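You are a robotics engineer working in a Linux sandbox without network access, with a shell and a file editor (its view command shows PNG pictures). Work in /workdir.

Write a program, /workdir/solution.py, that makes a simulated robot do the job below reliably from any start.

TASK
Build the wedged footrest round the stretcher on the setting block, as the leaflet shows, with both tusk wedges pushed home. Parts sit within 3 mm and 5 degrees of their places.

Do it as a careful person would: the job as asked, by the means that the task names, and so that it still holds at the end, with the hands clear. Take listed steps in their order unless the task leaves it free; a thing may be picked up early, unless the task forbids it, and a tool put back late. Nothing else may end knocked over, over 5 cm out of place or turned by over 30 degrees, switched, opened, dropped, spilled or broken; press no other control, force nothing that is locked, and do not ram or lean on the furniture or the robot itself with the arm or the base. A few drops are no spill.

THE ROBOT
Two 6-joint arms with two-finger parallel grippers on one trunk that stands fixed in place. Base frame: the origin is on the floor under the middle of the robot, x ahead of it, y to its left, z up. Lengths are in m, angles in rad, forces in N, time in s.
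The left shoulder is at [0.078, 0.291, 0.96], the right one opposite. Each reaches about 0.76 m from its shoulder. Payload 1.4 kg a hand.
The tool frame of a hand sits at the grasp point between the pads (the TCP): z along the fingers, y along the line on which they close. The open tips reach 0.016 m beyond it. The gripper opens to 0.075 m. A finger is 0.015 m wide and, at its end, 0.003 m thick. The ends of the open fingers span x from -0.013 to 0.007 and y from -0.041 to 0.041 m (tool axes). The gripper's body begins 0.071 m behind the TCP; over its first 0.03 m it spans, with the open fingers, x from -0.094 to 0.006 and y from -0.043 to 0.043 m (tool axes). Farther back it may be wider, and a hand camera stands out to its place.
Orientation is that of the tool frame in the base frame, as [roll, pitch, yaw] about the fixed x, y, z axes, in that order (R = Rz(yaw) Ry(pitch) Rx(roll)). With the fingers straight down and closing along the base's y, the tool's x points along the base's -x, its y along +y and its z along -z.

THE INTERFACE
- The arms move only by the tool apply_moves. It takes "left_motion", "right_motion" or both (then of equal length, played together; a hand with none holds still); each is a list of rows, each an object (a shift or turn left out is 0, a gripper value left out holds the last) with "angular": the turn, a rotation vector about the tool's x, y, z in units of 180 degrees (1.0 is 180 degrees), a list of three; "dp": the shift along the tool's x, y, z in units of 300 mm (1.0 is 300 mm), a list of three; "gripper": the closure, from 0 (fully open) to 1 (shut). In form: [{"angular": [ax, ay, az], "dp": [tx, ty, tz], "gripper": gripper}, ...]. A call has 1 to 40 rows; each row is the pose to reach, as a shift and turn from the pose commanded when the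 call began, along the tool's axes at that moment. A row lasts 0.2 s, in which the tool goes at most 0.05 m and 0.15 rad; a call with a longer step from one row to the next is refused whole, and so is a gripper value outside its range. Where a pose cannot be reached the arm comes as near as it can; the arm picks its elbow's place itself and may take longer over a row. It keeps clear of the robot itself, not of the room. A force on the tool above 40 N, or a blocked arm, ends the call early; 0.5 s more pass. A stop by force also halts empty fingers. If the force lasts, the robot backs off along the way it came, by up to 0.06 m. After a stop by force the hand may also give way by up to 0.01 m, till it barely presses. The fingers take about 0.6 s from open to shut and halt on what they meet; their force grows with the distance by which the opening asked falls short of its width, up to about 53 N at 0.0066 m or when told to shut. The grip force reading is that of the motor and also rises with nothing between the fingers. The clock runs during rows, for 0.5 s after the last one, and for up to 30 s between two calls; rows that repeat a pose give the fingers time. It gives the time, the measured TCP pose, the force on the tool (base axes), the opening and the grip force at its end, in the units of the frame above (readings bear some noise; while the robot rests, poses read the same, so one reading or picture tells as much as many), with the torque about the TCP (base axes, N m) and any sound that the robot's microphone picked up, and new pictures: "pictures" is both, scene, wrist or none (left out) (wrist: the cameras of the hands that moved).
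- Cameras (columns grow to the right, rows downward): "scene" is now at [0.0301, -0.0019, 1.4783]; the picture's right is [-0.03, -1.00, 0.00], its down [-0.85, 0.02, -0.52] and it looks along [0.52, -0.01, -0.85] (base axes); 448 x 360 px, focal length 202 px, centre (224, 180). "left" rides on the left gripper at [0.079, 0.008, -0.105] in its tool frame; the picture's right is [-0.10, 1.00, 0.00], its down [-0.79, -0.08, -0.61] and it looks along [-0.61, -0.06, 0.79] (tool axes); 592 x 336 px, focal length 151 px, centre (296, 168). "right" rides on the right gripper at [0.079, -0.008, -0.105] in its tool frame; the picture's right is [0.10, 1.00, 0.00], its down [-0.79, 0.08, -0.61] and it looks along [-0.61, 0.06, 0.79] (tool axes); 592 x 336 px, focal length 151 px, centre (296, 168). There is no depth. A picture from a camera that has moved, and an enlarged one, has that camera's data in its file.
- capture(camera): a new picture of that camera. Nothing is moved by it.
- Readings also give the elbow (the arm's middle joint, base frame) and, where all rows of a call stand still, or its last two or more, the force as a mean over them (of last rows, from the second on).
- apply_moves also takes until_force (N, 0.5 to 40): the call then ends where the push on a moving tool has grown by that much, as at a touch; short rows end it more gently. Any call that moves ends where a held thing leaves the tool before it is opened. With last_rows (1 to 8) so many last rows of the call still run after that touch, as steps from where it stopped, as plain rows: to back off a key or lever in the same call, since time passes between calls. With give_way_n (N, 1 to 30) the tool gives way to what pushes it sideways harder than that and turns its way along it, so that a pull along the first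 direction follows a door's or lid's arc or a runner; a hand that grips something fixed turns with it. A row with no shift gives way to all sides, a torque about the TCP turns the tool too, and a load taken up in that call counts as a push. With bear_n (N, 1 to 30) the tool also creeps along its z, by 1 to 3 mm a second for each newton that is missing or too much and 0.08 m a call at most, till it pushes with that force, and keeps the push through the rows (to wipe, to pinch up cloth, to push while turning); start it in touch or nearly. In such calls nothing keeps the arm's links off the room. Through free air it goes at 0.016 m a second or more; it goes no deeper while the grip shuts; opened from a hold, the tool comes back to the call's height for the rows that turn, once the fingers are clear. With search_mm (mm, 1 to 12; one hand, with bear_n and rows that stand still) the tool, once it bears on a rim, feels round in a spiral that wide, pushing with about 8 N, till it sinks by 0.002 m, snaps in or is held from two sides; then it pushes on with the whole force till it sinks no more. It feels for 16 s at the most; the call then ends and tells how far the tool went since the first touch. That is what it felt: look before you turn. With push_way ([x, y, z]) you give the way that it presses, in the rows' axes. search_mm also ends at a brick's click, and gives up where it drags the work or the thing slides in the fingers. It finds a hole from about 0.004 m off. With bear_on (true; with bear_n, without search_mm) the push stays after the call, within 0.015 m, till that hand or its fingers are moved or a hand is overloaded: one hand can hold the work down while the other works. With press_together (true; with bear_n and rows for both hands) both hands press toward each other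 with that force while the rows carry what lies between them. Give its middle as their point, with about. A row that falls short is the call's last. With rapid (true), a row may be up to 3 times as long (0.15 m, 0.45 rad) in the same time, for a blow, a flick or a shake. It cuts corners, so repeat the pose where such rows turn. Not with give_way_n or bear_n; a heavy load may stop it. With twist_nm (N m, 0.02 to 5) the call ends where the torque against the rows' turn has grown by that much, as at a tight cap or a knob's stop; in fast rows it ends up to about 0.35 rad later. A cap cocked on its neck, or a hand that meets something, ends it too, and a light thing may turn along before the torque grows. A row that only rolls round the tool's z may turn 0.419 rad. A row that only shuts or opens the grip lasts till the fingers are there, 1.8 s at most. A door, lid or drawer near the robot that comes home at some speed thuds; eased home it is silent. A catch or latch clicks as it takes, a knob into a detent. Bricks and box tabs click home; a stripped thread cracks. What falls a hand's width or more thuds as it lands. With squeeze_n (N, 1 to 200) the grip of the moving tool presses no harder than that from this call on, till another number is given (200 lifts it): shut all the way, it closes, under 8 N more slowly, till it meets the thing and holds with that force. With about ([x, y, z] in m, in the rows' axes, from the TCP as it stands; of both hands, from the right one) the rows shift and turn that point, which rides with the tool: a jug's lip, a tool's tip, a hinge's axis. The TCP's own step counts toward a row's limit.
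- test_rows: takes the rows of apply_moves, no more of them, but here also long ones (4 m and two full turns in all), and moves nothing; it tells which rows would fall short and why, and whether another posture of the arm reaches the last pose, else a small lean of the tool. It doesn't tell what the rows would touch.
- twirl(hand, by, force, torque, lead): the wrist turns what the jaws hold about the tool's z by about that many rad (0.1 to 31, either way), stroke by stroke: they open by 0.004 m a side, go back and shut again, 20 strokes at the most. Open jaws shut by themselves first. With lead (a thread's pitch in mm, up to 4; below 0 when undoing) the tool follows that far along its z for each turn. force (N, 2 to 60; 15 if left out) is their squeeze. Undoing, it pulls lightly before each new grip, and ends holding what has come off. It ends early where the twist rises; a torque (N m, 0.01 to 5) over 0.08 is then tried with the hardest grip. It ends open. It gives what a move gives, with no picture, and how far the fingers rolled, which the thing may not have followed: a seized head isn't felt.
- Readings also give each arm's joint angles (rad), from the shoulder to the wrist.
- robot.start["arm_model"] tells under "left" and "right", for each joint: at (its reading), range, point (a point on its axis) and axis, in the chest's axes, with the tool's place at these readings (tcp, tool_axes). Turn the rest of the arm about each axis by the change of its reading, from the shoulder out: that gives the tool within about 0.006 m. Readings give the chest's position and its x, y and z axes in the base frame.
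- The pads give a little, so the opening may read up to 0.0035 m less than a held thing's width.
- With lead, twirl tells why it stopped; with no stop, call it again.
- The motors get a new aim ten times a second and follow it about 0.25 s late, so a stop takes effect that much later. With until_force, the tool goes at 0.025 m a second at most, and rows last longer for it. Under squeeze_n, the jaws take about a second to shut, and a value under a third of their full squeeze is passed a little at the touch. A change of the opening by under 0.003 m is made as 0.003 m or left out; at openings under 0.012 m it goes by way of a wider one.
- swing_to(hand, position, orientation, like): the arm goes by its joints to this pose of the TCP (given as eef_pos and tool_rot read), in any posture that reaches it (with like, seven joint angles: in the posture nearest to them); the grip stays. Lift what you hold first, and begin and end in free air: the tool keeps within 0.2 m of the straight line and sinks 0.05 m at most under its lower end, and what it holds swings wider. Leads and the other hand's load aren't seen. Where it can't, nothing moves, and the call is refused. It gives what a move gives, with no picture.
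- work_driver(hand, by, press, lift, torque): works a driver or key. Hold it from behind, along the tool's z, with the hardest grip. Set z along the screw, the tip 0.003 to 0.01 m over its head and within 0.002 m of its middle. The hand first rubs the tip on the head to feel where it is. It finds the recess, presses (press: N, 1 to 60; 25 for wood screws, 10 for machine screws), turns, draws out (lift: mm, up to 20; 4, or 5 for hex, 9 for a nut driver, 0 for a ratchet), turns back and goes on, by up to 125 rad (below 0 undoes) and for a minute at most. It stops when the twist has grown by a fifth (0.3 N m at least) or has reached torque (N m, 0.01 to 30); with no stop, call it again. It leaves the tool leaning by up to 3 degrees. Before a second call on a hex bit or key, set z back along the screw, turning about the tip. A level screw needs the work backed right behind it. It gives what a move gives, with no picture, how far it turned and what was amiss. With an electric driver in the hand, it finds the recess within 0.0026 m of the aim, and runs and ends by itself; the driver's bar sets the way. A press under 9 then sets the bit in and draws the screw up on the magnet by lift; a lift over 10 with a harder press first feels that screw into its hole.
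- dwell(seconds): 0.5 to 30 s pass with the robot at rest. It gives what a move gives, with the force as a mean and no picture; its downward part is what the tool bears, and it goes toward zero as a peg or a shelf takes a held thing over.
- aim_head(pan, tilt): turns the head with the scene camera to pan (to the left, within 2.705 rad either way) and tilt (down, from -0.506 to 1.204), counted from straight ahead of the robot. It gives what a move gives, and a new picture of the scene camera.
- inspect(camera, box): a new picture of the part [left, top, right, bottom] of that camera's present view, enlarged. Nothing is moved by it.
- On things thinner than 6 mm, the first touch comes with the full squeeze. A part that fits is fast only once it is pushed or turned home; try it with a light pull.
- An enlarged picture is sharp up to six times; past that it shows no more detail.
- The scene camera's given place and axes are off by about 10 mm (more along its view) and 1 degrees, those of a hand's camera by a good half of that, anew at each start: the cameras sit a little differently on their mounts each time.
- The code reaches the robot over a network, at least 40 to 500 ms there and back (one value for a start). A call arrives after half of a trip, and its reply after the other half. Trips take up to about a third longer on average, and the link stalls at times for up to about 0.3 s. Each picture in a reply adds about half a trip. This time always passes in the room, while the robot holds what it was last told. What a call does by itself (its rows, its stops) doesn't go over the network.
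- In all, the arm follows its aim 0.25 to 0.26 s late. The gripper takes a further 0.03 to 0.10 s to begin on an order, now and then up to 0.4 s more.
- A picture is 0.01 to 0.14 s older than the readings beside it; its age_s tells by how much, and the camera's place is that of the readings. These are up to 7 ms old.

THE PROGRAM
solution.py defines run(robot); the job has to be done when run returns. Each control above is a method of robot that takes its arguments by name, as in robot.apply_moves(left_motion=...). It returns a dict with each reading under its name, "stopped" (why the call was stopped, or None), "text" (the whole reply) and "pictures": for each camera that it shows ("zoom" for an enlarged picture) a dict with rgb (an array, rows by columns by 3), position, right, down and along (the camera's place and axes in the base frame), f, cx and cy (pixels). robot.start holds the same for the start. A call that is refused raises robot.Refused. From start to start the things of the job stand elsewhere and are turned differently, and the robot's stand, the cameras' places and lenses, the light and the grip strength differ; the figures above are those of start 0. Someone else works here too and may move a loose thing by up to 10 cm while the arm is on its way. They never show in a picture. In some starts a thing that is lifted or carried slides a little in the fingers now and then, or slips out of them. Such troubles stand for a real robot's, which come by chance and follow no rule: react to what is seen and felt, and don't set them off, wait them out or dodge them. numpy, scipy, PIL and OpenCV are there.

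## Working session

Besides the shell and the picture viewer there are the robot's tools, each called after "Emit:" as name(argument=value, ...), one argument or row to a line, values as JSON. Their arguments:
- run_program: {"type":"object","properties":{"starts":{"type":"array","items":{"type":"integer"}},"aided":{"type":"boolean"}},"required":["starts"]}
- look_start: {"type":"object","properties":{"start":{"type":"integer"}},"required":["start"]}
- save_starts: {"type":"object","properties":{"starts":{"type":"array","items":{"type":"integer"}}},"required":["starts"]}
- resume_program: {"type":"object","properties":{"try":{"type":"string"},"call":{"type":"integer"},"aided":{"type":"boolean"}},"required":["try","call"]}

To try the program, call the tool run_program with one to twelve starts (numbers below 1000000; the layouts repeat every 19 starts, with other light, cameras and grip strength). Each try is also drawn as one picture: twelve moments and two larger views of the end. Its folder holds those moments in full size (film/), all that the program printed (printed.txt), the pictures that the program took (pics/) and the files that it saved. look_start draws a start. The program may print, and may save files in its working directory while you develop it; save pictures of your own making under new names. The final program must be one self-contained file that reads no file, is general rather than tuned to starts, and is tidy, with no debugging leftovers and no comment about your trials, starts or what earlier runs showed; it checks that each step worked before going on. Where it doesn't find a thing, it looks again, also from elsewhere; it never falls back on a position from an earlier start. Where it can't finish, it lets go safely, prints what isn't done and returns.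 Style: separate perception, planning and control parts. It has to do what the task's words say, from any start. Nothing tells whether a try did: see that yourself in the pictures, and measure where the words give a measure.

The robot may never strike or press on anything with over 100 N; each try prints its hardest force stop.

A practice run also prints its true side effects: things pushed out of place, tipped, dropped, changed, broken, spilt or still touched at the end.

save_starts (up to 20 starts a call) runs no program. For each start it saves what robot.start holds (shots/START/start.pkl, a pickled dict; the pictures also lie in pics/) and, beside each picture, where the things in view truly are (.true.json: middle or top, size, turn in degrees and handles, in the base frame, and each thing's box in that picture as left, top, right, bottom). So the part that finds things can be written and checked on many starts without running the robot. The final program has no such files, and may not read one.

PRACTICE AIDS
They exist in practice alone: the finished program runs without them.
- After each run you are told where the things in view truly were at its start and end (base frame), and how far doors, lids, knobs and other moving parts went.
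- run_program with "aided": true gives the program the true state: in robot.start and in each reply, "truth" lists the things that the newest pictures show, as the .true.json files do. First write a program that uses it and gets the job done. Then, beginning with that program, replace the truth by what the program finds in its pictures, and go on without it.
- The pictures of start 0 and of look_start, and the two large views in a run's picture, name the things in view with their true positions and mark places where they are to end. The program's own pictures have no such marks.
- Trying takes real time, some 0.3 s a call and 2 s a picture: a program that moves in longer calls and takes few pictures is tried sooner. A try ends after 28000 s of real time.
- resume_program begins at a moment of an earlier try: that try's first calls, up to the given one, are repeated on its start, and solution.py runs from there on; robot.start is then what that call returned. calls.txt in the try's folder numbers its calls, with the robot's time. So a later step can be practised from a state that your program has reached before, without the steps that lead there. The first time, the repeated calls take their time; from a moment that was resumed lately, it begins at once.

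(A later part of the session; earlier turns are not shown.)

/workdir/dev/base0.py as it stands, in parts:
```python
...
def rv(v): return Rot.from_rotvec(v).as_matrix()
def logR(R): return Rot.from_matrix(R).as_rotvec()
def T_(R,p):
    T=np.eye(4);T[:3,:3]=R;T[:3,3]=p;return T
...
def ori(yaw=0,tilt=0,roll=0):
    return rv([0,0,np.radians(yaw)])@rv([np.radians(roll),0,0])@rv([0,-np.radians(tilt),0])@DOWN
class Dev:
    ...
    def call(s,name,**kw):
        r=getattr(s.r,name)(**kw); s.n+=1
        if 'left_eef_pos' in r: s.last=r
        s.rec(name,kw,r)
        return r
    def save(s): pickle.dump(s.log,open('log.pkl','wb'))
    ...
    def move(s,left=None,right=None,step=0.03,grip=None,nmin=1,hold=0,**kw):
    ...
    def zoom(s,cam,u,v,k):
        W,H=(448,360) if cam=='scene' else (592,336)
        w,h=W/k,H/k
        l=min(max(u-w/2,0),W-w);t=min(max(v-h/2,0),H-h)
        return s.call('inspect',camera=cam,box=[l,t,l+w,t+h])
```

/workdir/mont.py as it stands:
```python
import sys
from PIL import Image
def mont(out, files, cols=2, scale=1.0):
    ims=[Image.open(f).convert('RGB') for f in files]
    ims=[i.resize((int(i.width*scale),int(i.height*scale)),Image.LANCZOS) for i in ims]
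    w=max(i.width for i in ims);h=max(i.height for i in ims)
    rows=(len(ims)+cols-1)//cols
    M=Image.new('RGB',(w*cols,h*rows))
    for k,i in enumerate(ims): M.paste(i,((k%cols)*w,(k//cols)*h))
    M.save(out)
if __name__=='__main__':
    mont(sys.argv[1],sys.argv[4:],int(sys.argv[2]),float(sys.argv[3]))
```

```bash
cd /workdir; cut -c1-400 runs/003_start0/printed.txt; ls runs/003_start0/pics | grep png
```

```text
1 left t 3.6 cmd [0.15 0.55 1.  ] err mm [ 1.5 -4.5  0.6] deg [-0.24  0.04 -0.03] F [-1.2, -3.1, -2.1] w 0.0751 
1 right t 3.6 cmd [ 0.15 -0.55  1.  ] err mm [-0.6  1.1 -0.7] deg [0.05 0.14 0.61] F [1.1, 1.2, 0.8] w 0.0751 
clock: 3.6
left_eef_pos: [0.1515, 0.5455, 1.0006]
left_tool_rot: [-3.14, -0.004, -2.095]
left_wrist_force: [-1.2, -3.1, -2.1]
left_wrist_torque: [0.04, 0.0, 0.04]
left_grip_width: 0.0751
left_grasp_force: 0.0
left_joint angles: [-1.19, 0.133, 0.0, 1.602, 1.41, 1.569, -0.143]
left_elbow: [0.08, 0.3508, 1.2218]
right_eef_pos: [0.1494, -0.5489, 0.9993]
right_tool_rot: [-3.14, -0.002, 2.105]
right_wrist_force: [1.1, 1.2, 0.8]
right_wrist_torque: [0.02, -0.03, 0.05]
right_grip_width: 0.0751
right_grasp_force: 0.1
right_joint angles: [-1.197, 0.14, 0.0, 1.6, 1.403, 1.573, -0.161]
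right_elbow: [0.0809, -0.353, 1.2211]
left joints allow a turn about the tool's z of: [1.92, -2.269]
right joints allow a turn about the tool's z of: [2.269, -1.92]
chest position: [-0.0, 0.0, 0.9602]
chest axes: [[1.0, 0.0, 0.0], [0.0, 1.0, 0.0], [0.0, 0.0, 1.0]]
head pan, tilt: [-0.026, 1.023]
3.962587833404541
taken dict_keys(['stopped', 'text', 'taken', 'truth', 'pictures'])
4.499852657318115
5.00 times; it has an f, cx and cy of its own dict_keys(['stopped', 'text', '5.00 times; it has an f, cx and cy of its own', 'truth', 'pictures'])
7.26885461807251
9 left t 9.6 cmd [0.4  0.2  0.95] err mm [-0.6 -0.7 -0.9] deg [-0.02  0.23  0.08] F [-1.7, 0.8, -1.0] w 0.0751 
10 left t 10.5 cmd [0.401 0.2   0.95 ] err mm [ 0.3 -0.8 -0.8] deg [-0.09  0.23  0.17] F [-0.6, -0.2, -0.6] w 0.0751 
11 left t 11.4 cmd [0.402 0.2   0.95 ] err mm [-0.7 -0.8 -0.8] deg [-0.09  0.12  0.17] F [-0.9, 0.4, -0.6] w 0.0751 
12 left t 12.3 cmd [0.403 0.2   0.95 ] err mm [-1.3 -1.2 -0.4] deg [-0.02  0.12  0.08] F [-0.4, 0.1, -1.0] w 0.0751 
13 left t 13.2 cmd [0.404 0.2   0.95 ] err mm [-0.8 -0.4  1.1] deg [-0.09 -0.11  0.06] F [-0.4, 0.1, -0.4] w 0.0751 
14 left t 14.0 cmd [0.405 0.2   0.95 ] err mm [-0.8 -0.3  1.1] deg [-0.02 -0.11  0.08] F [-1.9, 1.3, -0.8] w 0.0751 
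15 left t 15.0 cmd [0.406 0.2   0.95 ] err mm [-1.6 -1.4  0.7] deg [-0.03  0.    0.02] F [-1.4, 0.1, -0.3] w 0.0751 
16 left t 15.9 cmd [0.405 0.2   0.95 ] err mm [-0.5 -0.2  0.8] deg [-0.09 -0.11  0.06] F [1.5, -0.9, 1.0] w 0.0751 
17 left t 16.8 cmd [0.404 0.2   0.95 ] err mm [-0.5 -0.4 -0.8] deg [-0.03  0.18  0.08] F [-0.6, -0.2, 0.5] w 0.0751 
18 left t 17.7 cmd [0.403 0.2   0.95 ] err mm [-0.3 -0.5 -0.6] deg [-0.03  0.18 -0.05] F [1.4, -0.5, 1.0] w 0.0751 
19 left t 18.6 cmd [0.402 0.2   0.95 ] err mm [-0.2  0.3 -1.1] deg [0.02 0.35 0.1 ] F [1.3, -0.5, 0.5] w 0.0751 
20 left t 19.5 cmd [0.401 0.2   0.95 ] err mm [ 0.8  0.1 -1.2] deg [0.09 0.35 0.12] F [-0.2, -0.2, 0.7] w 0.0751 
21 left t 20.4 cmd [0.4  0.2  0.95] err mm [ 0.1  0.  -1.4] deg [ 0.09  0.4  -0.  ] F [1.3, -2.0, 0.1] w 0.0751 
22 left t 21.3 cmd [0.4   0.201 0.95 ] err mm [ 0.4 -0.5 -1.4] deg [0.09 0.35 0.12] F [1.0, -0.8, 0.0] w 0.0751 
23 left t 22.2 cmd [0.4   0.202 0.95 ] err mm [ 0.3 -0.2 -2.1] deg [0.09 0.4  0.12] F [0.6, -0.4, 0.0] w 0.0751 
24 left t 23.1 cmd [0.4   0.203 0.95 ] err mm [-0.3 -0.9 -2.7] deg [0.19 0.52 0.1 ] F [-0.8, -0.3, -1.9] w 0.0751 
25 left t 24.0 cmd [0.4   0.204 0.95 ] err mm [ 0.3 -0.3 -2.7] deg [0.19 0.4  0.16] F [0.5, -0.7, 0.0] w 0.0751 
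26 left t 24.9 cmd [0.4   0.205 0.95 ] err mm [ 0.2 -1.  -1.8] deg [0.19 0.29 0.16] F [0.5, -0.6, 1.2] w 0.0751 
27 left t 25.8 cmd [0.4   0.206 0.95 ] err mm [ 0.3 -0.6 -1.5] deg [0.19 0.29 0.16] F [1.0, -0.3, 0.1] w 0.0751 
28 left t 26.7 cmd [0.4   0.205 0.95 ] err mm [ 0.2 -0.  -1.4] deg [0.19 0.29 0.16] F [1.5, -0.1, -0.7] w 0.0751 
29 left t 27.6 cmd [0.4   0.204 0.95 ] err mm [ 0.2  0.9 -1.8] deg [0.19 0.29 0.16] F [0.0, 0.6, -0.4] w 0.0751 
30 left t 28.5 cmd [0.4   0.203 0.95 ] err mm [-0.1  1.  -1.8] deg [ 0.19  0.29 -0.02] F [0.3, 0.7, -0.1] w 0.0751 
31 left t 29.5 cmd [0.4   0.202 0.95 ] err mm [ 0.   1.5 -1.7] deg [ 0.19  0.29 -0.02] F [0.9, 0.0, -0.5] w 0.0751 
32 left t 30.4 cmd [0.4   0.201 0.95 ] err mm [-0.2  1.7 -1.7] deg [ 0.19  0.29 -0.02] F [0.4, -1.0, -0.1] w 0.0751 
33 left t 31.3 cmd [0.4  0.2  0.95] err mm [-0.6  0.8 -1.7] deg [ 0.09  0.29 -0.06] F [0.9, 0.3, -0.5] w 0.0751 
34 left t 32.2 cmd [0.4   0.2   0.951] err mm [-0.6  0.8 -2.6] deg [ 0.09  0.18 -0.06] F [0.0, -0.5, -0.4] w 0.0751 
35 left t 33.1 cmd [0.4   0.2   0.952] err mm [-0.2  0.5 -1.9] deg [-0.03  0.12 -0.1 ] F [0.1, 0.6, -0.2] w 0.0751 
36 left t 34.0 cmd [0.4   0.2   0.953] err mm [-0.1  0.6 -3. ] deg [-0.03  0.12 -0.1 ] F [-0.9, -0.4, -0.6] w 0.0751 
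37 left t 34.8 cmd [0.4   0.2   0.954] err mm [ 0.   1.2 -3. ] deg [-0.03  0.12  0.02] F [0.4, 0.2, -0.1] w 0.0751 
38 left t 35.7 cmd [0.4   0.2   0.955] err mm [-0.1  1.2 -3. ] deg [0.09 0.18 0.07] F [-0.3, -0.5, -0.7] w 0.0751 
39 left t 36.6 cmd [0.4   0.2   0.956] err mm [-0.3  1.2 -3.2] deg [ 0.09  0.29 -0.06] F [-0.9, 0.3, -1.4] w 0.0751 
40 left t 37.5 cmd [0.4   0.2   0.955] err mm [-0.4  0.8 -2.3] deg [ 0.09  0.29 -0.06] F [0.3, -0.1, -0.8] w 0.0751 
41 left t 38.4 cmd [0.4   0.2   0.954] err mm [-0.3  1.4 -1.4] deg [0.09 0.29 0.06] F [2.3, -1.1, -0.6] w 0.0751 
42 left t 39.3 cmd [0.4   0.2   0.953] err mm [-0.6  0.6 -1.1] deg [ 0.09  0.29 -0.06] F [1.3, 0.8, 1.4] w 0.0751 
43 left t 40.2 cmd [0.4   0.2   0.952] err mm [-0.1  2.2 -0.5] deg [-0.02  0.18  0.08] F [3.1, -0.4, 0.8] w 0.0751 
44 left t 41.1 cmd [0.4   0.2   0.951] err mm [-0.8  1.6 -1.3] deg [ 0.09  0.29 -0.  ] F [0.5, -0.2, -0.2] w 0.0751 
45 left t 42.0 cmd [0.4  0.2  0.95] err mm [-0.3  1.1 -0.7] deg [-0.03  0.12 -0.05] F [3.6, -0.9, 1.5] w 0.0751 
33.21082353591919
46 left t 44.0 cmd [0.46 0.2  0.9 ] err mm [-1.1 -0.5  1.4] deg [ 0.26  0.01 -0.01] F [-2.4, -0.1, -1.7] w 0.0751 
49 left t 46.8 cmd [0.48 0.22 0.9 ] err mm [ 0.1 -0.2  1.4] deg [-0.1  -0.11  0.1 ] F [-4.5, 1.2, -0.9] w 0.0751 
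52 left t 50.6 cmd [0.48 0.1  0.92] err mm [-1.1  3.8 -4.1] deg [ 0.3   0.58 -0.04] F [-3.6, 1.8, -0.5] w 0.0751 
54 left t 52.5 cmd [0.4  0.03 0.87] err mm [ 2.3 -2.   1.2] deg [ 0.2  -0.4  -0.32] F [0.6, 0.2, 0.5] w 0.0751 
clock: 52.5
left_eef_pos: [0.4023, 0.028, 0.8712]
left_tool_rot: [3.138, 0.007, 3.136]
left_wrist_force: [0.6, 0.2, 0.5]
left_wrist_torque: [0.03, 0.02, -0.04]
left_grip_width: 0.0751
left_grasp_force: 0.1
left_joint angles: [0.616, 0.862, 0.0, 1.028, 1.246, 1.578, 0.611]
left_elbow: [0.2398, 0.1729, 1.132]
right_eef_pos: [0.1496, -0.5494, 0.9997]
right_tool_rot: [-3.14, 0.0, 2.1]
right_wrist_force: [0.7, -0.1, 0.0]
right_wrist_torque: [0.0, 0.03, 0.0]
right_grip_width: 0.0751
right_grasp_force: 0.1
right_joint angles: [-1.199, 0.14, 0.0, 1.597, 1.405, 1.573, -0.157]
right_elbow: [0.0809, -0.353, 1.2211]
left joints allow a turn about the tool's z of: [2.793, -1.396]
chest position: [-0.0, 0.0, 0.9602]
chest axes: [[1.0, 0.0, 0.0], [0.0, 1.0, 0.0], [0.0, 0.0, 1.0]]
head pan, tilt: [-0.026, 1.023]
[{'name': 'leg board', 'centre': [0.512, 0.18, 0.8], 'size': [0.02, 0.136, 0.12], 'yaw': -86.0, 'tilt': 0, 'foot_top_z': [0.74, 0.86]}, {'name': 'tusk wedge', 'centre': [0.395, 0.027, 0.777], 'size': [0.016, 0.012, 0.064], 'yaw': -81.0, 'tilt': 0, 'foot_top_z': [0.745, 0.809]}, {'name': 'notched rail', 'centre': [0.507, -0.302, 0.756], 'size': [0.26, 0.012, 0.032], 'yaw': 4.0, 'tilt': 0, 'foot_top
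000_left.png
000_right.png
000_scene.png
001_left.png
001_right.png
001_scene.png
002_scene.png
003_zoom.png
004_zoom.png
005_zoom.png
006_zoom.png
007_zoom.png
008_zoom.png
053_left.png
053_scene.png
054_zoom.png
055_zoom.png
056_left.png
056_scene.png
057_zoom.png
058_zoom.png
059_left.png
059_scene.png
060_zoom.png
061_left.png
061_scene.png
062_zoom.png
```

```bash
cd /workdir; R=runs/003_start0/pics; python3 mont.py v/a.png 3 1.4 $R/003_zoom.png $R/004_zoom.png $R/005_zoom.png $R/006_zoom.png $R/007_zoom.png $R/008_zoom.png;  python3 mont.py v/b.png 3 1.0 $R/053_left.png $R/054_zoom.png $R/055_zoom.png $R/056_left.png $R/057_zoom.png $R/058_zoom.png $R/059_left.png $R/060_zoom.png $R/059_scene.png $R/061_left.png $R/062_zoom.png $R/001_scene.png
```

```text
(no output)
```

View /workdir/v/a.png

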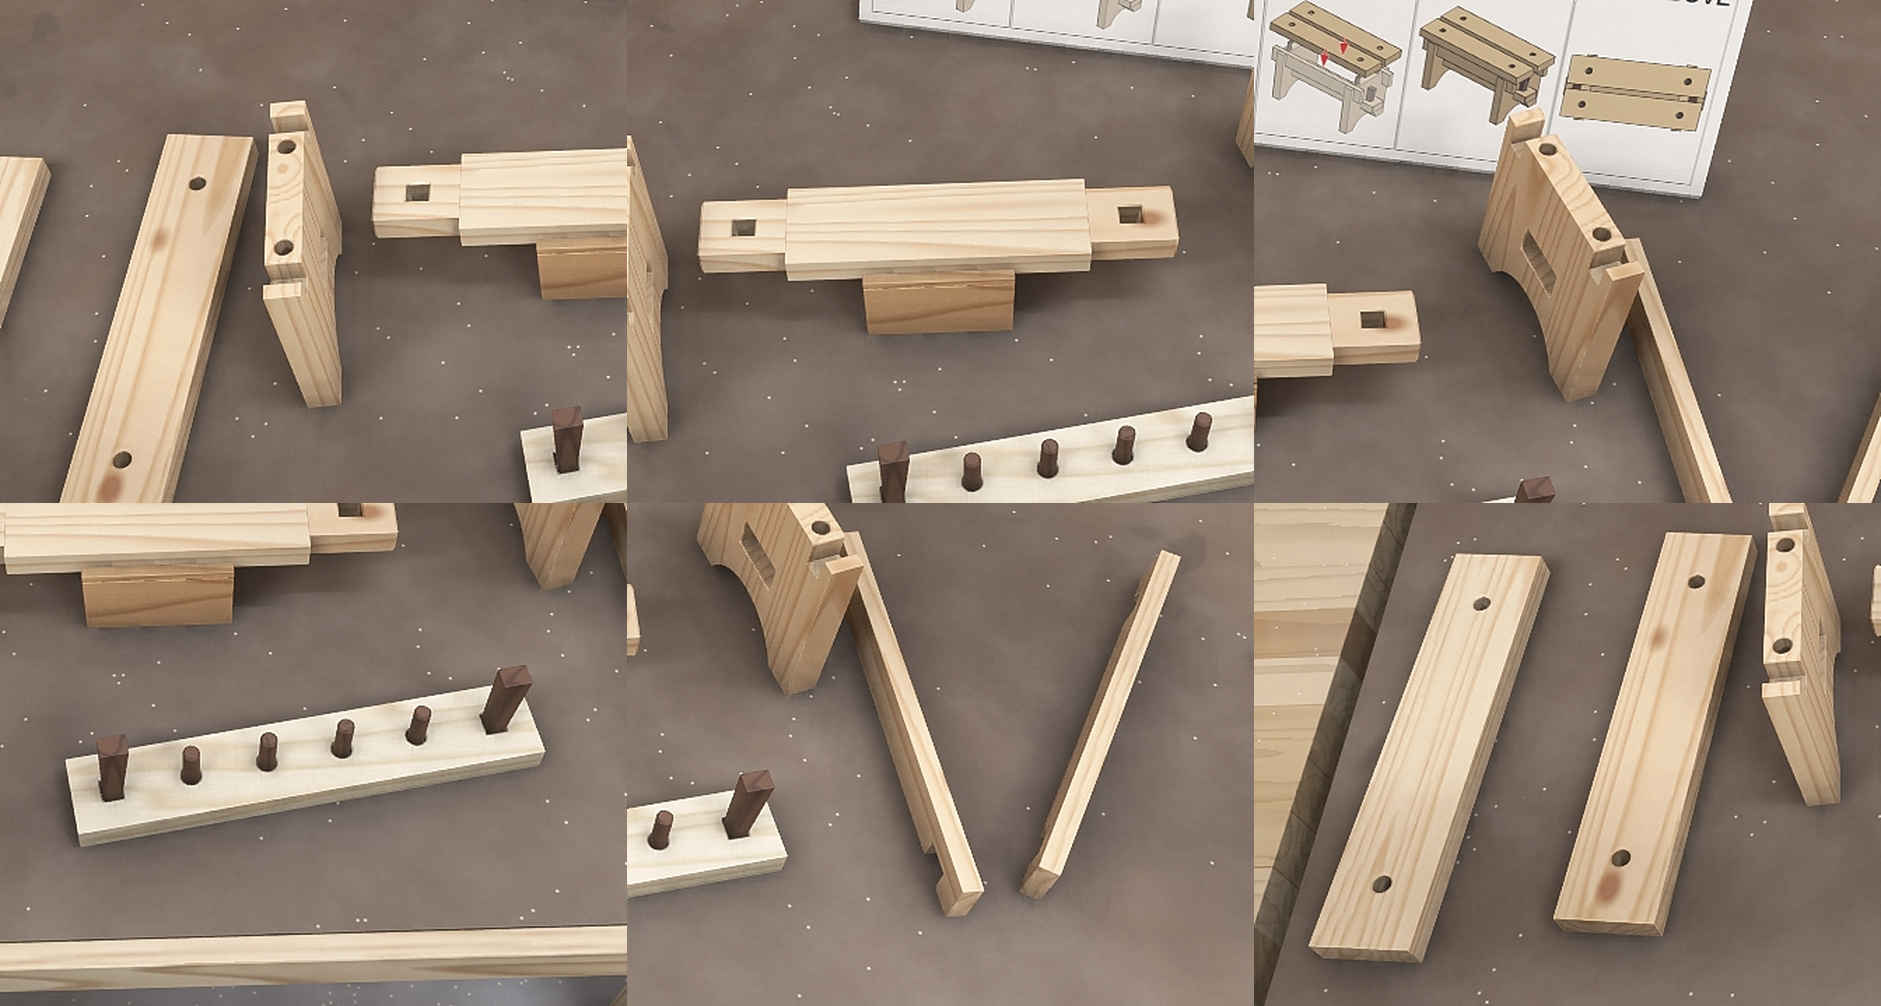

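View /workdir/v/b.png

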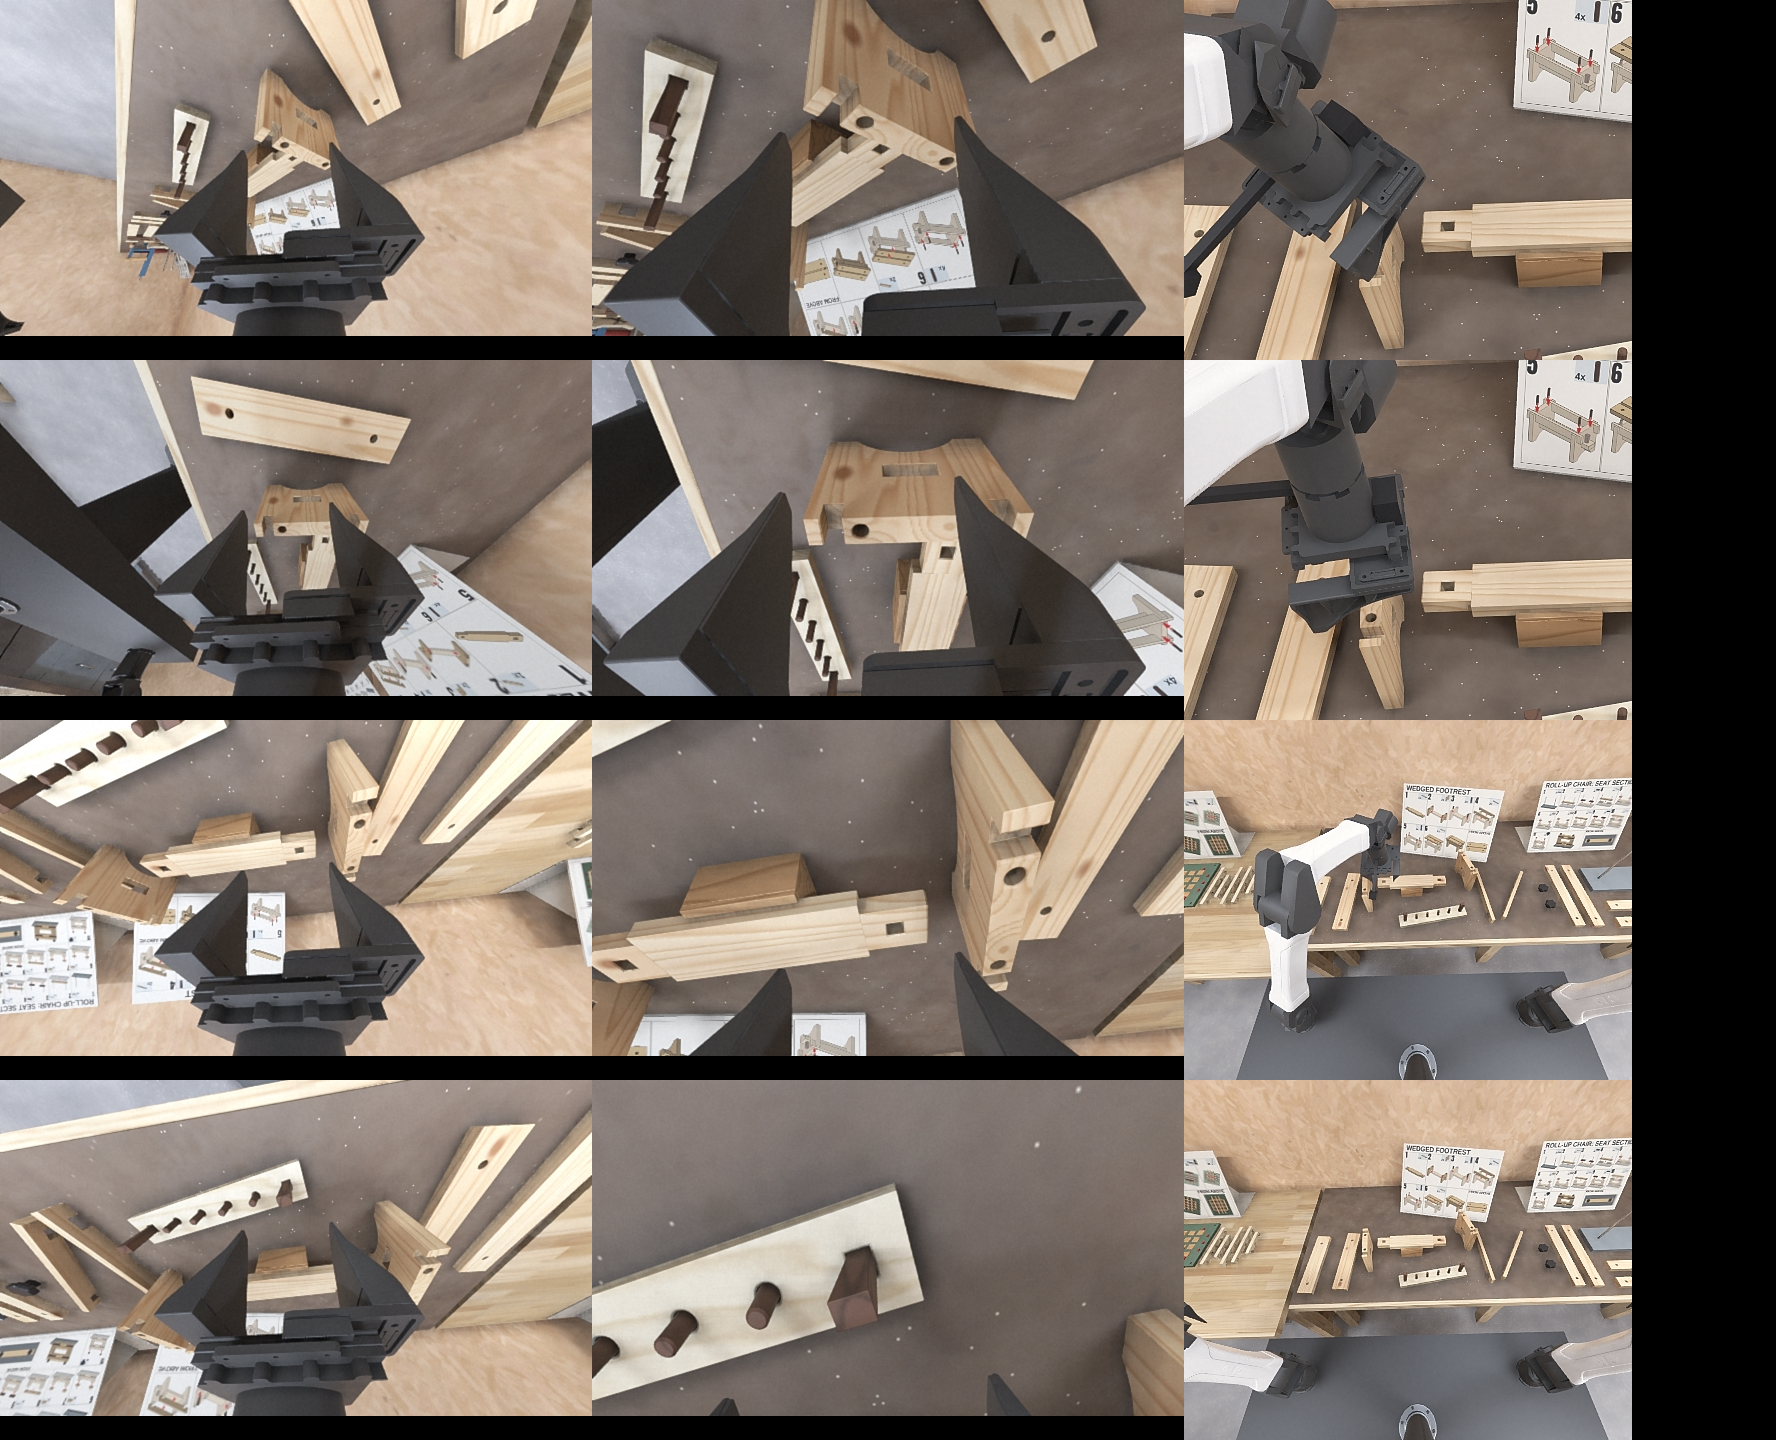

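```bash
cd /workdir/dev; cat > kin0.py <<'EOF'
class Kin:
    def __init__(s,start,h):
        m=start['arm_model'][h]; idx=[0,1,3,4,5,6]; s.idx=idx
        Rc=np.array(start['chest axes']).T; pc=np.array(start['chest position'])
        s.q0=np.array(m['at'])[idx]; s.rng=np.array(m['range'])[idx]
        s.pt=np.array(m['point'])[idx]@Rc.T+pc; s.ax=np.array(m['axis'])[idx]@Rc.T
        s.ax/=np.linalg.norm(s.ax,axis=1)[:,None]
        R=Rot.from_matrix(Rc@np.array(m['tool_axes']).T).as_matrix()
        s.T0=T_(R,Rc@np.array(m['tcp'])+pc)
    def fk(s,q,full=False):
        T=np.eye(4);P=[];A=[]
        for i in range(6):
            P.append(T[:3,:3]@s.pt[i]+T[:3,3]);A.append(T[:3,:3]@s.ax[i])
            R=rv(s.ax[i]*(q[i]-s.q0[i])); T=T@T_(R,s.pt[i]-R@s.pt[i])
        T=T@s.T0
        return (T,np.array(P),np.array(A)) if full else T
    def jac(s,q):
        T,P,A=s.fk(q,True)
        return T,np.vstack([np.cross(A,T[:3,3]-P).T,A.T])
    def ik(s,T,q=None):
        q=(s.q0 if q is None else q).copy()
        for it in range(60):
            F,J=s.jac(q); e=np.r_[T[:3,3]-F[:3,3],0.2*logR(T[:3,:3]@F[:3,:3].T)]; J[3:]*=0.2
            if np.linalg.norm(e)<1e-5:break
            dq=np.linalg.solve(J.T@J+1e-5*np.eye(6),J.T@e); dq*=min(1,0.3/np.abs(dq).max())
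            q=np.clip(q+dq,s.rng[:,0],s.rng[:,1])
        return q,np.linalg.norm(e)
EOF
cat > t1.py <<'EOF'
exec(open('base0.py').read());exec(open('kin0.py').read())
L=pickle.load(open('../runs/003_start0/log.pkl','rb'))
st=L[0]['r']
K={h:Kin(st,h) for h in('left','right')}
for e in L:
    r=e['r']
    if 'left_eef_pos' in r and (e['n']<12 or e['n']>44):
        for h in K:
            q=np.array(r[h+'_joint angles'])[K[h].idx]
            T=K[h].fk(q)
            print(e['n'],h,q,(T[:3,3]-r[h+'_eef_pos'])*1e3,np.degrees(logR(T[:3,:3]@Rot.from_euler('xyz',r[h+'_tool_rot']).as_matrix().T)))
k=K['left']
T,P,A=k.fk(np.array([0,0,np.pi/2,np.pi/2,np.pi/2,0]),True);print(T,P,A)
k=K['right']
T,P,A=k.fk(np.array([0,0,np.pi/2,np.pi/2,np.pi/2,0]),True);print(T,P,A)
k=K['left']
for p in [[0.55,0.09,0.85],[0.55,-0.06,0.85],[0.59,-0.06,0.88],[0.55,0,0.89],[0.55,-0.15,0.88],[0.654,0.176,0.85],[0.22,0,0.79],[0.22,0.0,0.9]]:
    print(p,[(t,round(k.ik(T_(ori(0,t),p))[1]*1e3)) for t in (-15,0,10,20,30,40,50)])
EOF
python3 t1.py
```

```text
0 left [0.48  0.176 1.518 1.443 1.576 0.48 ] [ 0.2843  0.0655 -0.1412] [ 0.0528 -0.094  -0.0078]
0 right [-0.585  0.075  1.641  1.415  1.585 -0.585] [-0.0357 -0.0186  0.2365] [-0.0052  0.0023  0.0469]
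1 left [-1.19   0.133  1.602  1.41   1.569 -0.143] [0.1936 0.183  0.2364] [ 0.0339 -0.0566  0.0384]
1 right [-1.197  0.14   1.6    1.403  1.573 -0.161] [ 0.4952 -0.1054  0.0539] [-0.0218  0.0111  0.0614]
9 left [0.302 0.173 1.756 0.883 1.672 0.286] [-0.2149 -0.2012  0.0428] [ 0.0487  0.0347 -0.0141]
9 right [-1.197  0.138  1.6    1.405  1.573 -0.161] [0.0907 0.3151 0.4302] [-0.0218  0.0111  0.0614]
10 left [0.3   0.178 1.751 0.883 1.672 0.286] [-0.672   0.194  -0.2878] [0.1126 0.0351 0.0088]
10 right [-1.197  0.138  1.6    1.405  1.573 -0.161] [0.0907 0.3151 0.4302] [-0.0218  0.0111  0.0614]
11 left [0.3   0.178 1.751 0.881 1.672 0.286] [-0.2107  0.0515 -0.2113] [0.0783 0.0402 0.009 ]
11 right [-1.197  0.138  1.6    1.405  1.573 -0.161] [0.0907 0.3151 0.4302] [-0.0218  0.0111  0.0614]
45 left [0.297 0.169 1.759 0.88  1.67  0.279] [-0.1535 -0.3016  0.4187] [ 0.0237 -0.0377 -0.0134]
45 right [-1.199  0.14   1.597  1.405  1.573 -0.159] [0.1402 0.0876 0.3647] [0.0234 0.0484 0.0614]
46 left [ 0.232  0.428  1.611  0.791  1.421 -0.443] [0.051  0.0604 0.1334] [0.0404 0.0605 0.0365]
46 right [-1.199  0.14   1.597  1.405  1.573 -0.157] [0.2161 0.1323 0.3645] [ 0.0232  0.0483 -0.0532]
49 left [ 0.281  0.716  1.164  1.258  1.569 -1.114] [ 0.3752 -0.2005  0.1095] [-0.0562 -0.0685 -0.0087]
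49 right [-1.199  0.14   1.597  1.405  1.573 -0.157] [0.2161 0.1323 0.2645] [ 0.0232  0.0483 -0.0532]
52 left [0.454 0.635 1.234 0.969 1.721 0.429] [-0.4408 -0.3288  0.0875] [ 0.0158  0.0688 -0.0006]
52 right [-1.199  0.14   1.597  1.405  1.573 -0.157] [0.1161 0.1323 0.3645] [0.0232 0.0483 0.0041]
54 left [0.616 0.862 1.028 1.246 1.578 0.611] [ 0.6108 -0.1044  0.2186] [-0.0523 -0.1073  0.049 ]
54 right [-1.199  0.14   1.597  1.405  1.573 -0.157] [0.0161 0.1323 0.3645] [0.0232 0.0483 0.0041]
[[-1.     -0.0003  0.0001  0.2809]
 [-0.0003  1.      0.0001  0.3001]
 [-0.0001  0.0001 -1.      1.0439]
 [ 0.      0.      0.      1.    ]] [[0.0599 0.3    0.9193]
 [0.0799 0.3    0.9602]
 [0.0799 0.3    1.2242]
 [0.3249 0.3    1.2842]
 [0.3644 0.3001 1.2102]
 [0.3249 0.3001 1.1749]] [[ 0.      0.     -1.    ]
 [-0.0003  1.      0.    ]
 [-0.0003  1.      0.    ]
 [-0.0003  1.     -0.    ]
 [ 1.      0.0003  0.0001]
 [-0.0001 -0.0001  1.    ]]
[[-1.     -0.0005 -0.      0.281 ]
 [-0.0005  1.     -0.     -0.2999]
 [ 0.     -0.     -1.      1.044 ]
 [ 0.      0.      0.      1.    ]] [[ 0.0601 -0.3     0.9193]
 [ 0.0801 -0.2999  0.9602]
 [ 0.0801 -0.3     1.2242]
 [ 0.3251 -0.2998  1.2842]
 [ 0.3646 -0.2998  1.2102]
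 [ 0.3251 -0.2998  1.1749]] [[ 0.      0.      1.    ]
 [-0.0004  1.      0.    ]
 [-0.0004  1.      0.    ]
 [-0.0004  1.      0.    ]
 [-1.     -0.0004 -0.0001]
 [-0.     -0.     -1.    ]]
[0.55, 0.09, 0.85] [(-15, 75), (0, 41), (10, 14), (20, 0), (30, 0), (40, 0), (50, 0)]
[0.55, -0.06, 0.85] [(-15, 122), (0, 107), (10, 84), (20, 52), (30, 15), (40, 0), (50, 0)]
[0.59, -0.06, 0.88] [(-15, 151), (0, 135), (10, 121), (20, 89), (30, 56), (40, 22), (50, 0)]
[0.55, 0, 0.89] [(-15, 103), (0, 73), (10, 63), (20, 31), (30, 0), (40, 0), (50, 0)]
[0.55, -0.15, 0.88] [(-15, 168), (0, 155), (10, 142), (20, 116), (30, 86), (40, 55), (50, 26)]
[0.654, 0.176, 0.85] [(-15, 132), (0, 114), (10, 83), (20, 43), (30, 4), (40, 0), (50, 0)]
[0.22, 0, 0.79] [(-15, 0), (0, 0), (10, 0), (20, 0), (30, 0), (40, 0), (50, 0)]
[0.22, 0.0, 0.9] [(-15, 0), (0, 0), (10, 0), (20, 0), (30, 0), (40, 0), (50, 0)]
```

```bash
cd /workdir/dev; cat > e2.py <<'EOF'
def proj(p,P):
    v=np.asarray(P)-p['position']
    z=v@p['along']; return p['cx']+p['f']*(v@p['right'])/z, p['cy']+p['f']*(v@p['down'])/z
def run(robot):
    d=Dev(robot)
    K={h:Kin(robot.start,h) for h in('left','right')}
    def go(h,p,yaw,tilt,**kw):
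        T=T_(ori(yaw,tilt),p); e=K[h].ik(T)[1]
        if e>1e-3: print('UNREACH',h,p,e)
        return d.move(**{h:T},**kw)
    def grip(h,g,**kw): return d.move(**{h:d.cmd[h]},grip=g,hold=4,**kw)
    def tr(r,name):
        for t in r['truth']:
            if t['name']==name: print('   truth',t)
    def look(cam,pts,k):
        r=d.call('capture',camera=cam); p=r['pictures'][cam]
        for P in pts:
            u,v=proj(p,P); d.zoom(cam,u,v,k)
        return r
    try:
        go('right',[0.25,-0.2,1.0],30,0)
        go('left',[0.512,0.18,0.93],4,20)
        go('left',[0.512,0.18,0.84],4,20,step=0.02)
        look('left',[[0.48,0.18,0.86]],3)
        r=grip('left',1.0,pictures='both'); tr(r,'leg board'); print(r['text'])
        r=go('left',[0.512,0.18,0.96],4,20,pictures='both'); tr(r,'leg board')
        r=go('left',[0.38,0.08,0.94],0,20,pictures='both'); tr(r,'leg board')
        go('right',[0.38,-0.05,0.95],80,30)
        go('right',[0.38,0.0,0.88],85,35)
        r=look('right',[[0.38,0.07,0.90]],2.2); tr(r,'leg board')
        look('right',[[0.33,0.07,0.95],[0.38,0.07,0.90],[0.38,0.07,0.855]],5)
        go('right',[0.32,0.0,0.93],60,20)
        look('right',[[0.33,0.07,0.95],[0.38,0.07,0.90]],5)
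        go('right',[0.30,-0.1,0.95],60,20)
        go('left',[0.512,0.18,0.96],4,20)
        r=go('left',[0.512,0.18,0.85],4,20)
        r=go('left',[0.512,0.18,0.84],4,20,step=0.005,pictures='both'); tr(r,'leg board')
        grip('left',0.0)
        go('left',[0.512,0.18,0.93],4,20)
        # stretcher
        go('left',[0.52,0.08,0.93],0,20)
        go('left',[0.53,0.07,0.85],0,20)
        look('left',[[0.551,0.12,0.808],[0.53,0.03,0.79]],5)
        go('left',[0.52,0.08,0.93],0,20)
        # wedge
        go('left',[0.395,0.027,0.88],9,0,grip=0.5)
        go('left',[0.395,0.027,0.83],9,0)
        look('left',[[0.395,0.027,0.785],[0.401,-0.015,0.77]],6)
        go('left',[0.395,0.027,0.80],9,0,step=0.01)
        r=grip('left',1.0,pictures='both'); tr(r,'tusk wedge')
        r=go('left',[0.395,0.027,0.92],9,0,pictures='both'); tr(r,'tusk wedge')
        look('left',[[0.395,0.027,0.90]],5)
        go('right',[0.38,-0.05,0.90],60,35)
        r=look('right',[[0.395,0.027,0.90]],5)
        go('left',[0.395,0.027,0.92],-40,0)
        r=look('right',[[0.395,0.027,0.90]],5)
        go('left',[0.395,0.027,0.92],-80,0)
        r=look('right',[[0.395,0.027,0.90]],5)
        go('right',[0.30,-0.1,0.95],60,20)
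        # peg
        go('left',[0.35,0.2,0.95],0,0)
        go('right',[0.409,-0.059,0.86],9,0,grip=0.6)
        look('right',[[0.409,-0.059,0.77],[0.395,0.027,0.76]],6)
        go('right',[0.409,-0.059,0.785],9,0,step=0.01)
        r=grip('right',1.0,pictures='both'); tr(r,'walnut peg')
        r=go('right',[0.409,-0.059,0.90],9,0,pictures='both'); tr(r,'walnut peg')
        look('right',[[0.409,-0.059,0.89]],6)
        go('left',[0.37,0.03,0.92],-60,35)
        look('left',[[0.409,-0.059,0.89]],6)
    finally:
        d.save()
EOF
cat base0.py kin0.py e2.py > ../solution.py
```

```text
(no output)
```

Emit:
run_program(
  starts=[0],
  aided=true,
)

```text
start 0: the program ran to its end; ended at 68 s after 65 calls; force stops 0; side effects: foot wedge0 is still touched; picture: runs/004_start0/film.png
truly, at the start (base frame, m): leg board middle [0.512, 0.18, 0.8], turned -86.0 degrees; tusk wedge middle [0.395, 0.027, 0.777], turned -81.0 degrees; notched rail middle [0.507, -0.302, 0.756], turned 4.0 degrees; tread board middle [0.503, 0.277, 0.749], turned -5.0 degrees; leg board middle [0.6, -0.232, 0.8], turned -74.0 degrees; tusk wedge middle [0.43, -0.194, 0.777], turned -81.0 degrees; notched rail middle [0.499, -0.423, 0.756], turned 148.0 degrees; tread board middle [0.491, 0.414, 0.749], turned -4.0 degrees; walnut peg middle [0.401, -0.015, 0.766], turned -81.0 degrees; walnut peg middle [0.409, -0.059, 0.766], turned -81.0 degrees; walnut peg middle [0.416, -0.102, 0.766], turned -81.0 degrees; walnut peg middle [0.423, -0.145, 0.766], turned -81.0 degrees; star knob middle [0.446, -0.56, 0.752], turned 90.0 degrees; tenoned stretcher middle [0.551, 0.0, 0.799], turned -90.0 degrees; peg holder middle [0.412, -0.08, 0.749], turned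 -81.0 degrees; star knob middle [0.526, -0.56, 0.752], turned 90.0 degrees
truly, at the end (base frame, m): leg board middle [0.507, 0.182, 0.8], turned -87.0 degrees; tusk wedge middle [0.388, 0.008, 0.9], turned -97.0 degrees; notched rail middle [0.507, -0.302, 0.756], turned 4.0 degrees; tread board middle [0.503, 0.277, 0.749], turned -5.0 degrees; leg board middle [0.6, -0.232, 0.8], turned -74.0 degrees; tusk wedge middle [0.43, -0.193, 0.777], turned -80.0 degrees; notched rail middle [0.499, -0.423, 0.756], turned 148.0 degrees; tread board middle [0.491, 0.414, 0.749], turned -4.0 degrees; walnut peg middle [0.4, -0.015, 0.766], turned -80.0 degrees; walnut peg middle [0.407, -0.058, 0.766], turned -80.0 degrees; walnut peg middle [0.415, -0.101, 0.766], turned -80.0 degrees; walnut peg middle [0.422, -0.145, 0.766], turned -80.0 degrees; tenoned stretcher middle [0.552, 0.001, 0.799], turned -90.0 degrees; peg holder middle [0.411, -0.08, 0.749], turned -80.0 degrees; leaflet middle [0.834, -0.174, 0.873], turned -102.0 degrees
e', 'centre': [0.43, -0.193, 0.777], 'size': [0.016, 0.012, 0.064], 'yaw': -80.0, 'tilt': 0, 'foot_top_z': [0.745, 0.809]}
43 right t 46.0 cmd [ 0.38 -0.05  0.9 ] err mm [ 53.6  19.6 -43.2] deg [ 9.89 -2.08 18.19] F [-2.7, -3.6, 1.0] w 0.0751 
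46 left t 48.4 cmd [0.395 0.027 0.92 ] err mm [7.3 7.4 2.9] deg [ 0.55 -1.48 17.17] F [-0.6, 4.8, -0.5] w 0.0141 
49 left t 49.9 cmd [0.395 0.027 0.92 ] err mm [7.  7.5 2.8] deg [ 0.1  -1.57 57.17] F [-0.3, 3.7, -0.1] w 0.0141 
52 right t 51.9 cmd [ 0.3  -0.1   0.95] err mm [ 76.1  -1.5 -53.9] deg [11.12 -3.29 18.39] F [0.5, 1.9, -0.7] w 0.0751 
53 left t 55.0 cmd [0.35 0.2  0.95] err mm [-119.4 -111.3   -0.4] deg [ 0.02  0.01 55.73] F [1.2, -0.8, 0.4] w 0.0137 
54 right t 57.3 cmd [ 0.409 -0.059  0.86 ] err mm [ 59.1  44.3 -37.9] deg [10.83 -3.85 18.46] F [-6.2, -2.9, -0.3] w 0.03 
58 right t 60.4 cmd [ 0.409 -0.059  0.785] err mm [62.  52.9 -4.6] deg [ 9.9  -3.2  17.39] F [-7.5, -6.7, 9.6] w 0.03 
59 right t 62.3 cmd [ 0.409 -0.059  0.785] err mm [ 61.6  51.5 -11.3] deg [ 9.45 -2.93 17.29] F [-0.8, -2.3, 8.9] w 0.0 
   truth {'name': 'walnut peg', 'centre': [0.4, -0.015, 0.766], 'size': [0.01, 0.01, 0.04], 'yaw': -80.0, 'tilt': 0, 'foot_top_z': [0.746, 0.786]}
   truth {'name': 'walnut peg', 'centre': [0.407, -0.058, 0.766], 'size': [0.01, 0.01, 0.04], 'yaw': -80.0, 'tilt': 0, 'foot_top_z': [0.746, 0.786]}
   truth {'name': 'walnut peg', 'centre': [0.415, -0.101, 0.766], 'size': [0.01, 0.01, 0.04], 'yaw': -80.0, 'tilt': 0, 'foot_top_z': [0.746, 0.786]}
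   truth {'name': 'walnut peg', 'centre': [0.422, -0.145, 0.766], 'size': [0.01, 0.01, 0.04], 'yaw': -80.0, 'tilt': 0, 'foot_top_z': [0.746, 0.786]}
60 right t 63.9 cmd [ 0.409 -0.059  0.9  ] err mm [ 58.1  38.4 -37.1] deg [10.41 -3.53 18.12] F [-3.6, -1.9, -1.4] w 0.0 
   truth {'name': 'walnut peg', 'centre': [0.4, -0.015, 0.766], 'size': [0.01, 0.01, 0.04], 'yaw': -80.0, 'tilt': 0, 'foot_top_z': [0.746, 0.786]}
   truth {'name': 'walnut peg', 'centre': [0.407, -0.058, 0.766], 'size': [0.01, 0.01, 0.04], 'yaw': -80.0, 'tilt': 0, 'foot_top_z': [0.746, 0.786]}
   truth {'name': 'walnut peg', 'centre': [0.415, -0.101, 0.766], 'size': [0.01, 0.01, 0.04], 'yaw': -80.0, 'tilt': 0, 'foot_top_z': [0.746, 0.786]}
   truth {'name': 'walnut peg', 'centre': [0.422, -0.145, 0.766], 'size': [0.01, 0.01, 0.04], 'yaw': -80.0, 'tilt': 0, 'foot_top_z': [0.746, 0.786]}
63 left t 67.4 cmd [0.37 0.03 0.92] err mm [  7.8 -20.   -1.1] deg [ 0.31  0.43 55.92] F [-1.3, 0.4, 0.8] w 0.0137
```

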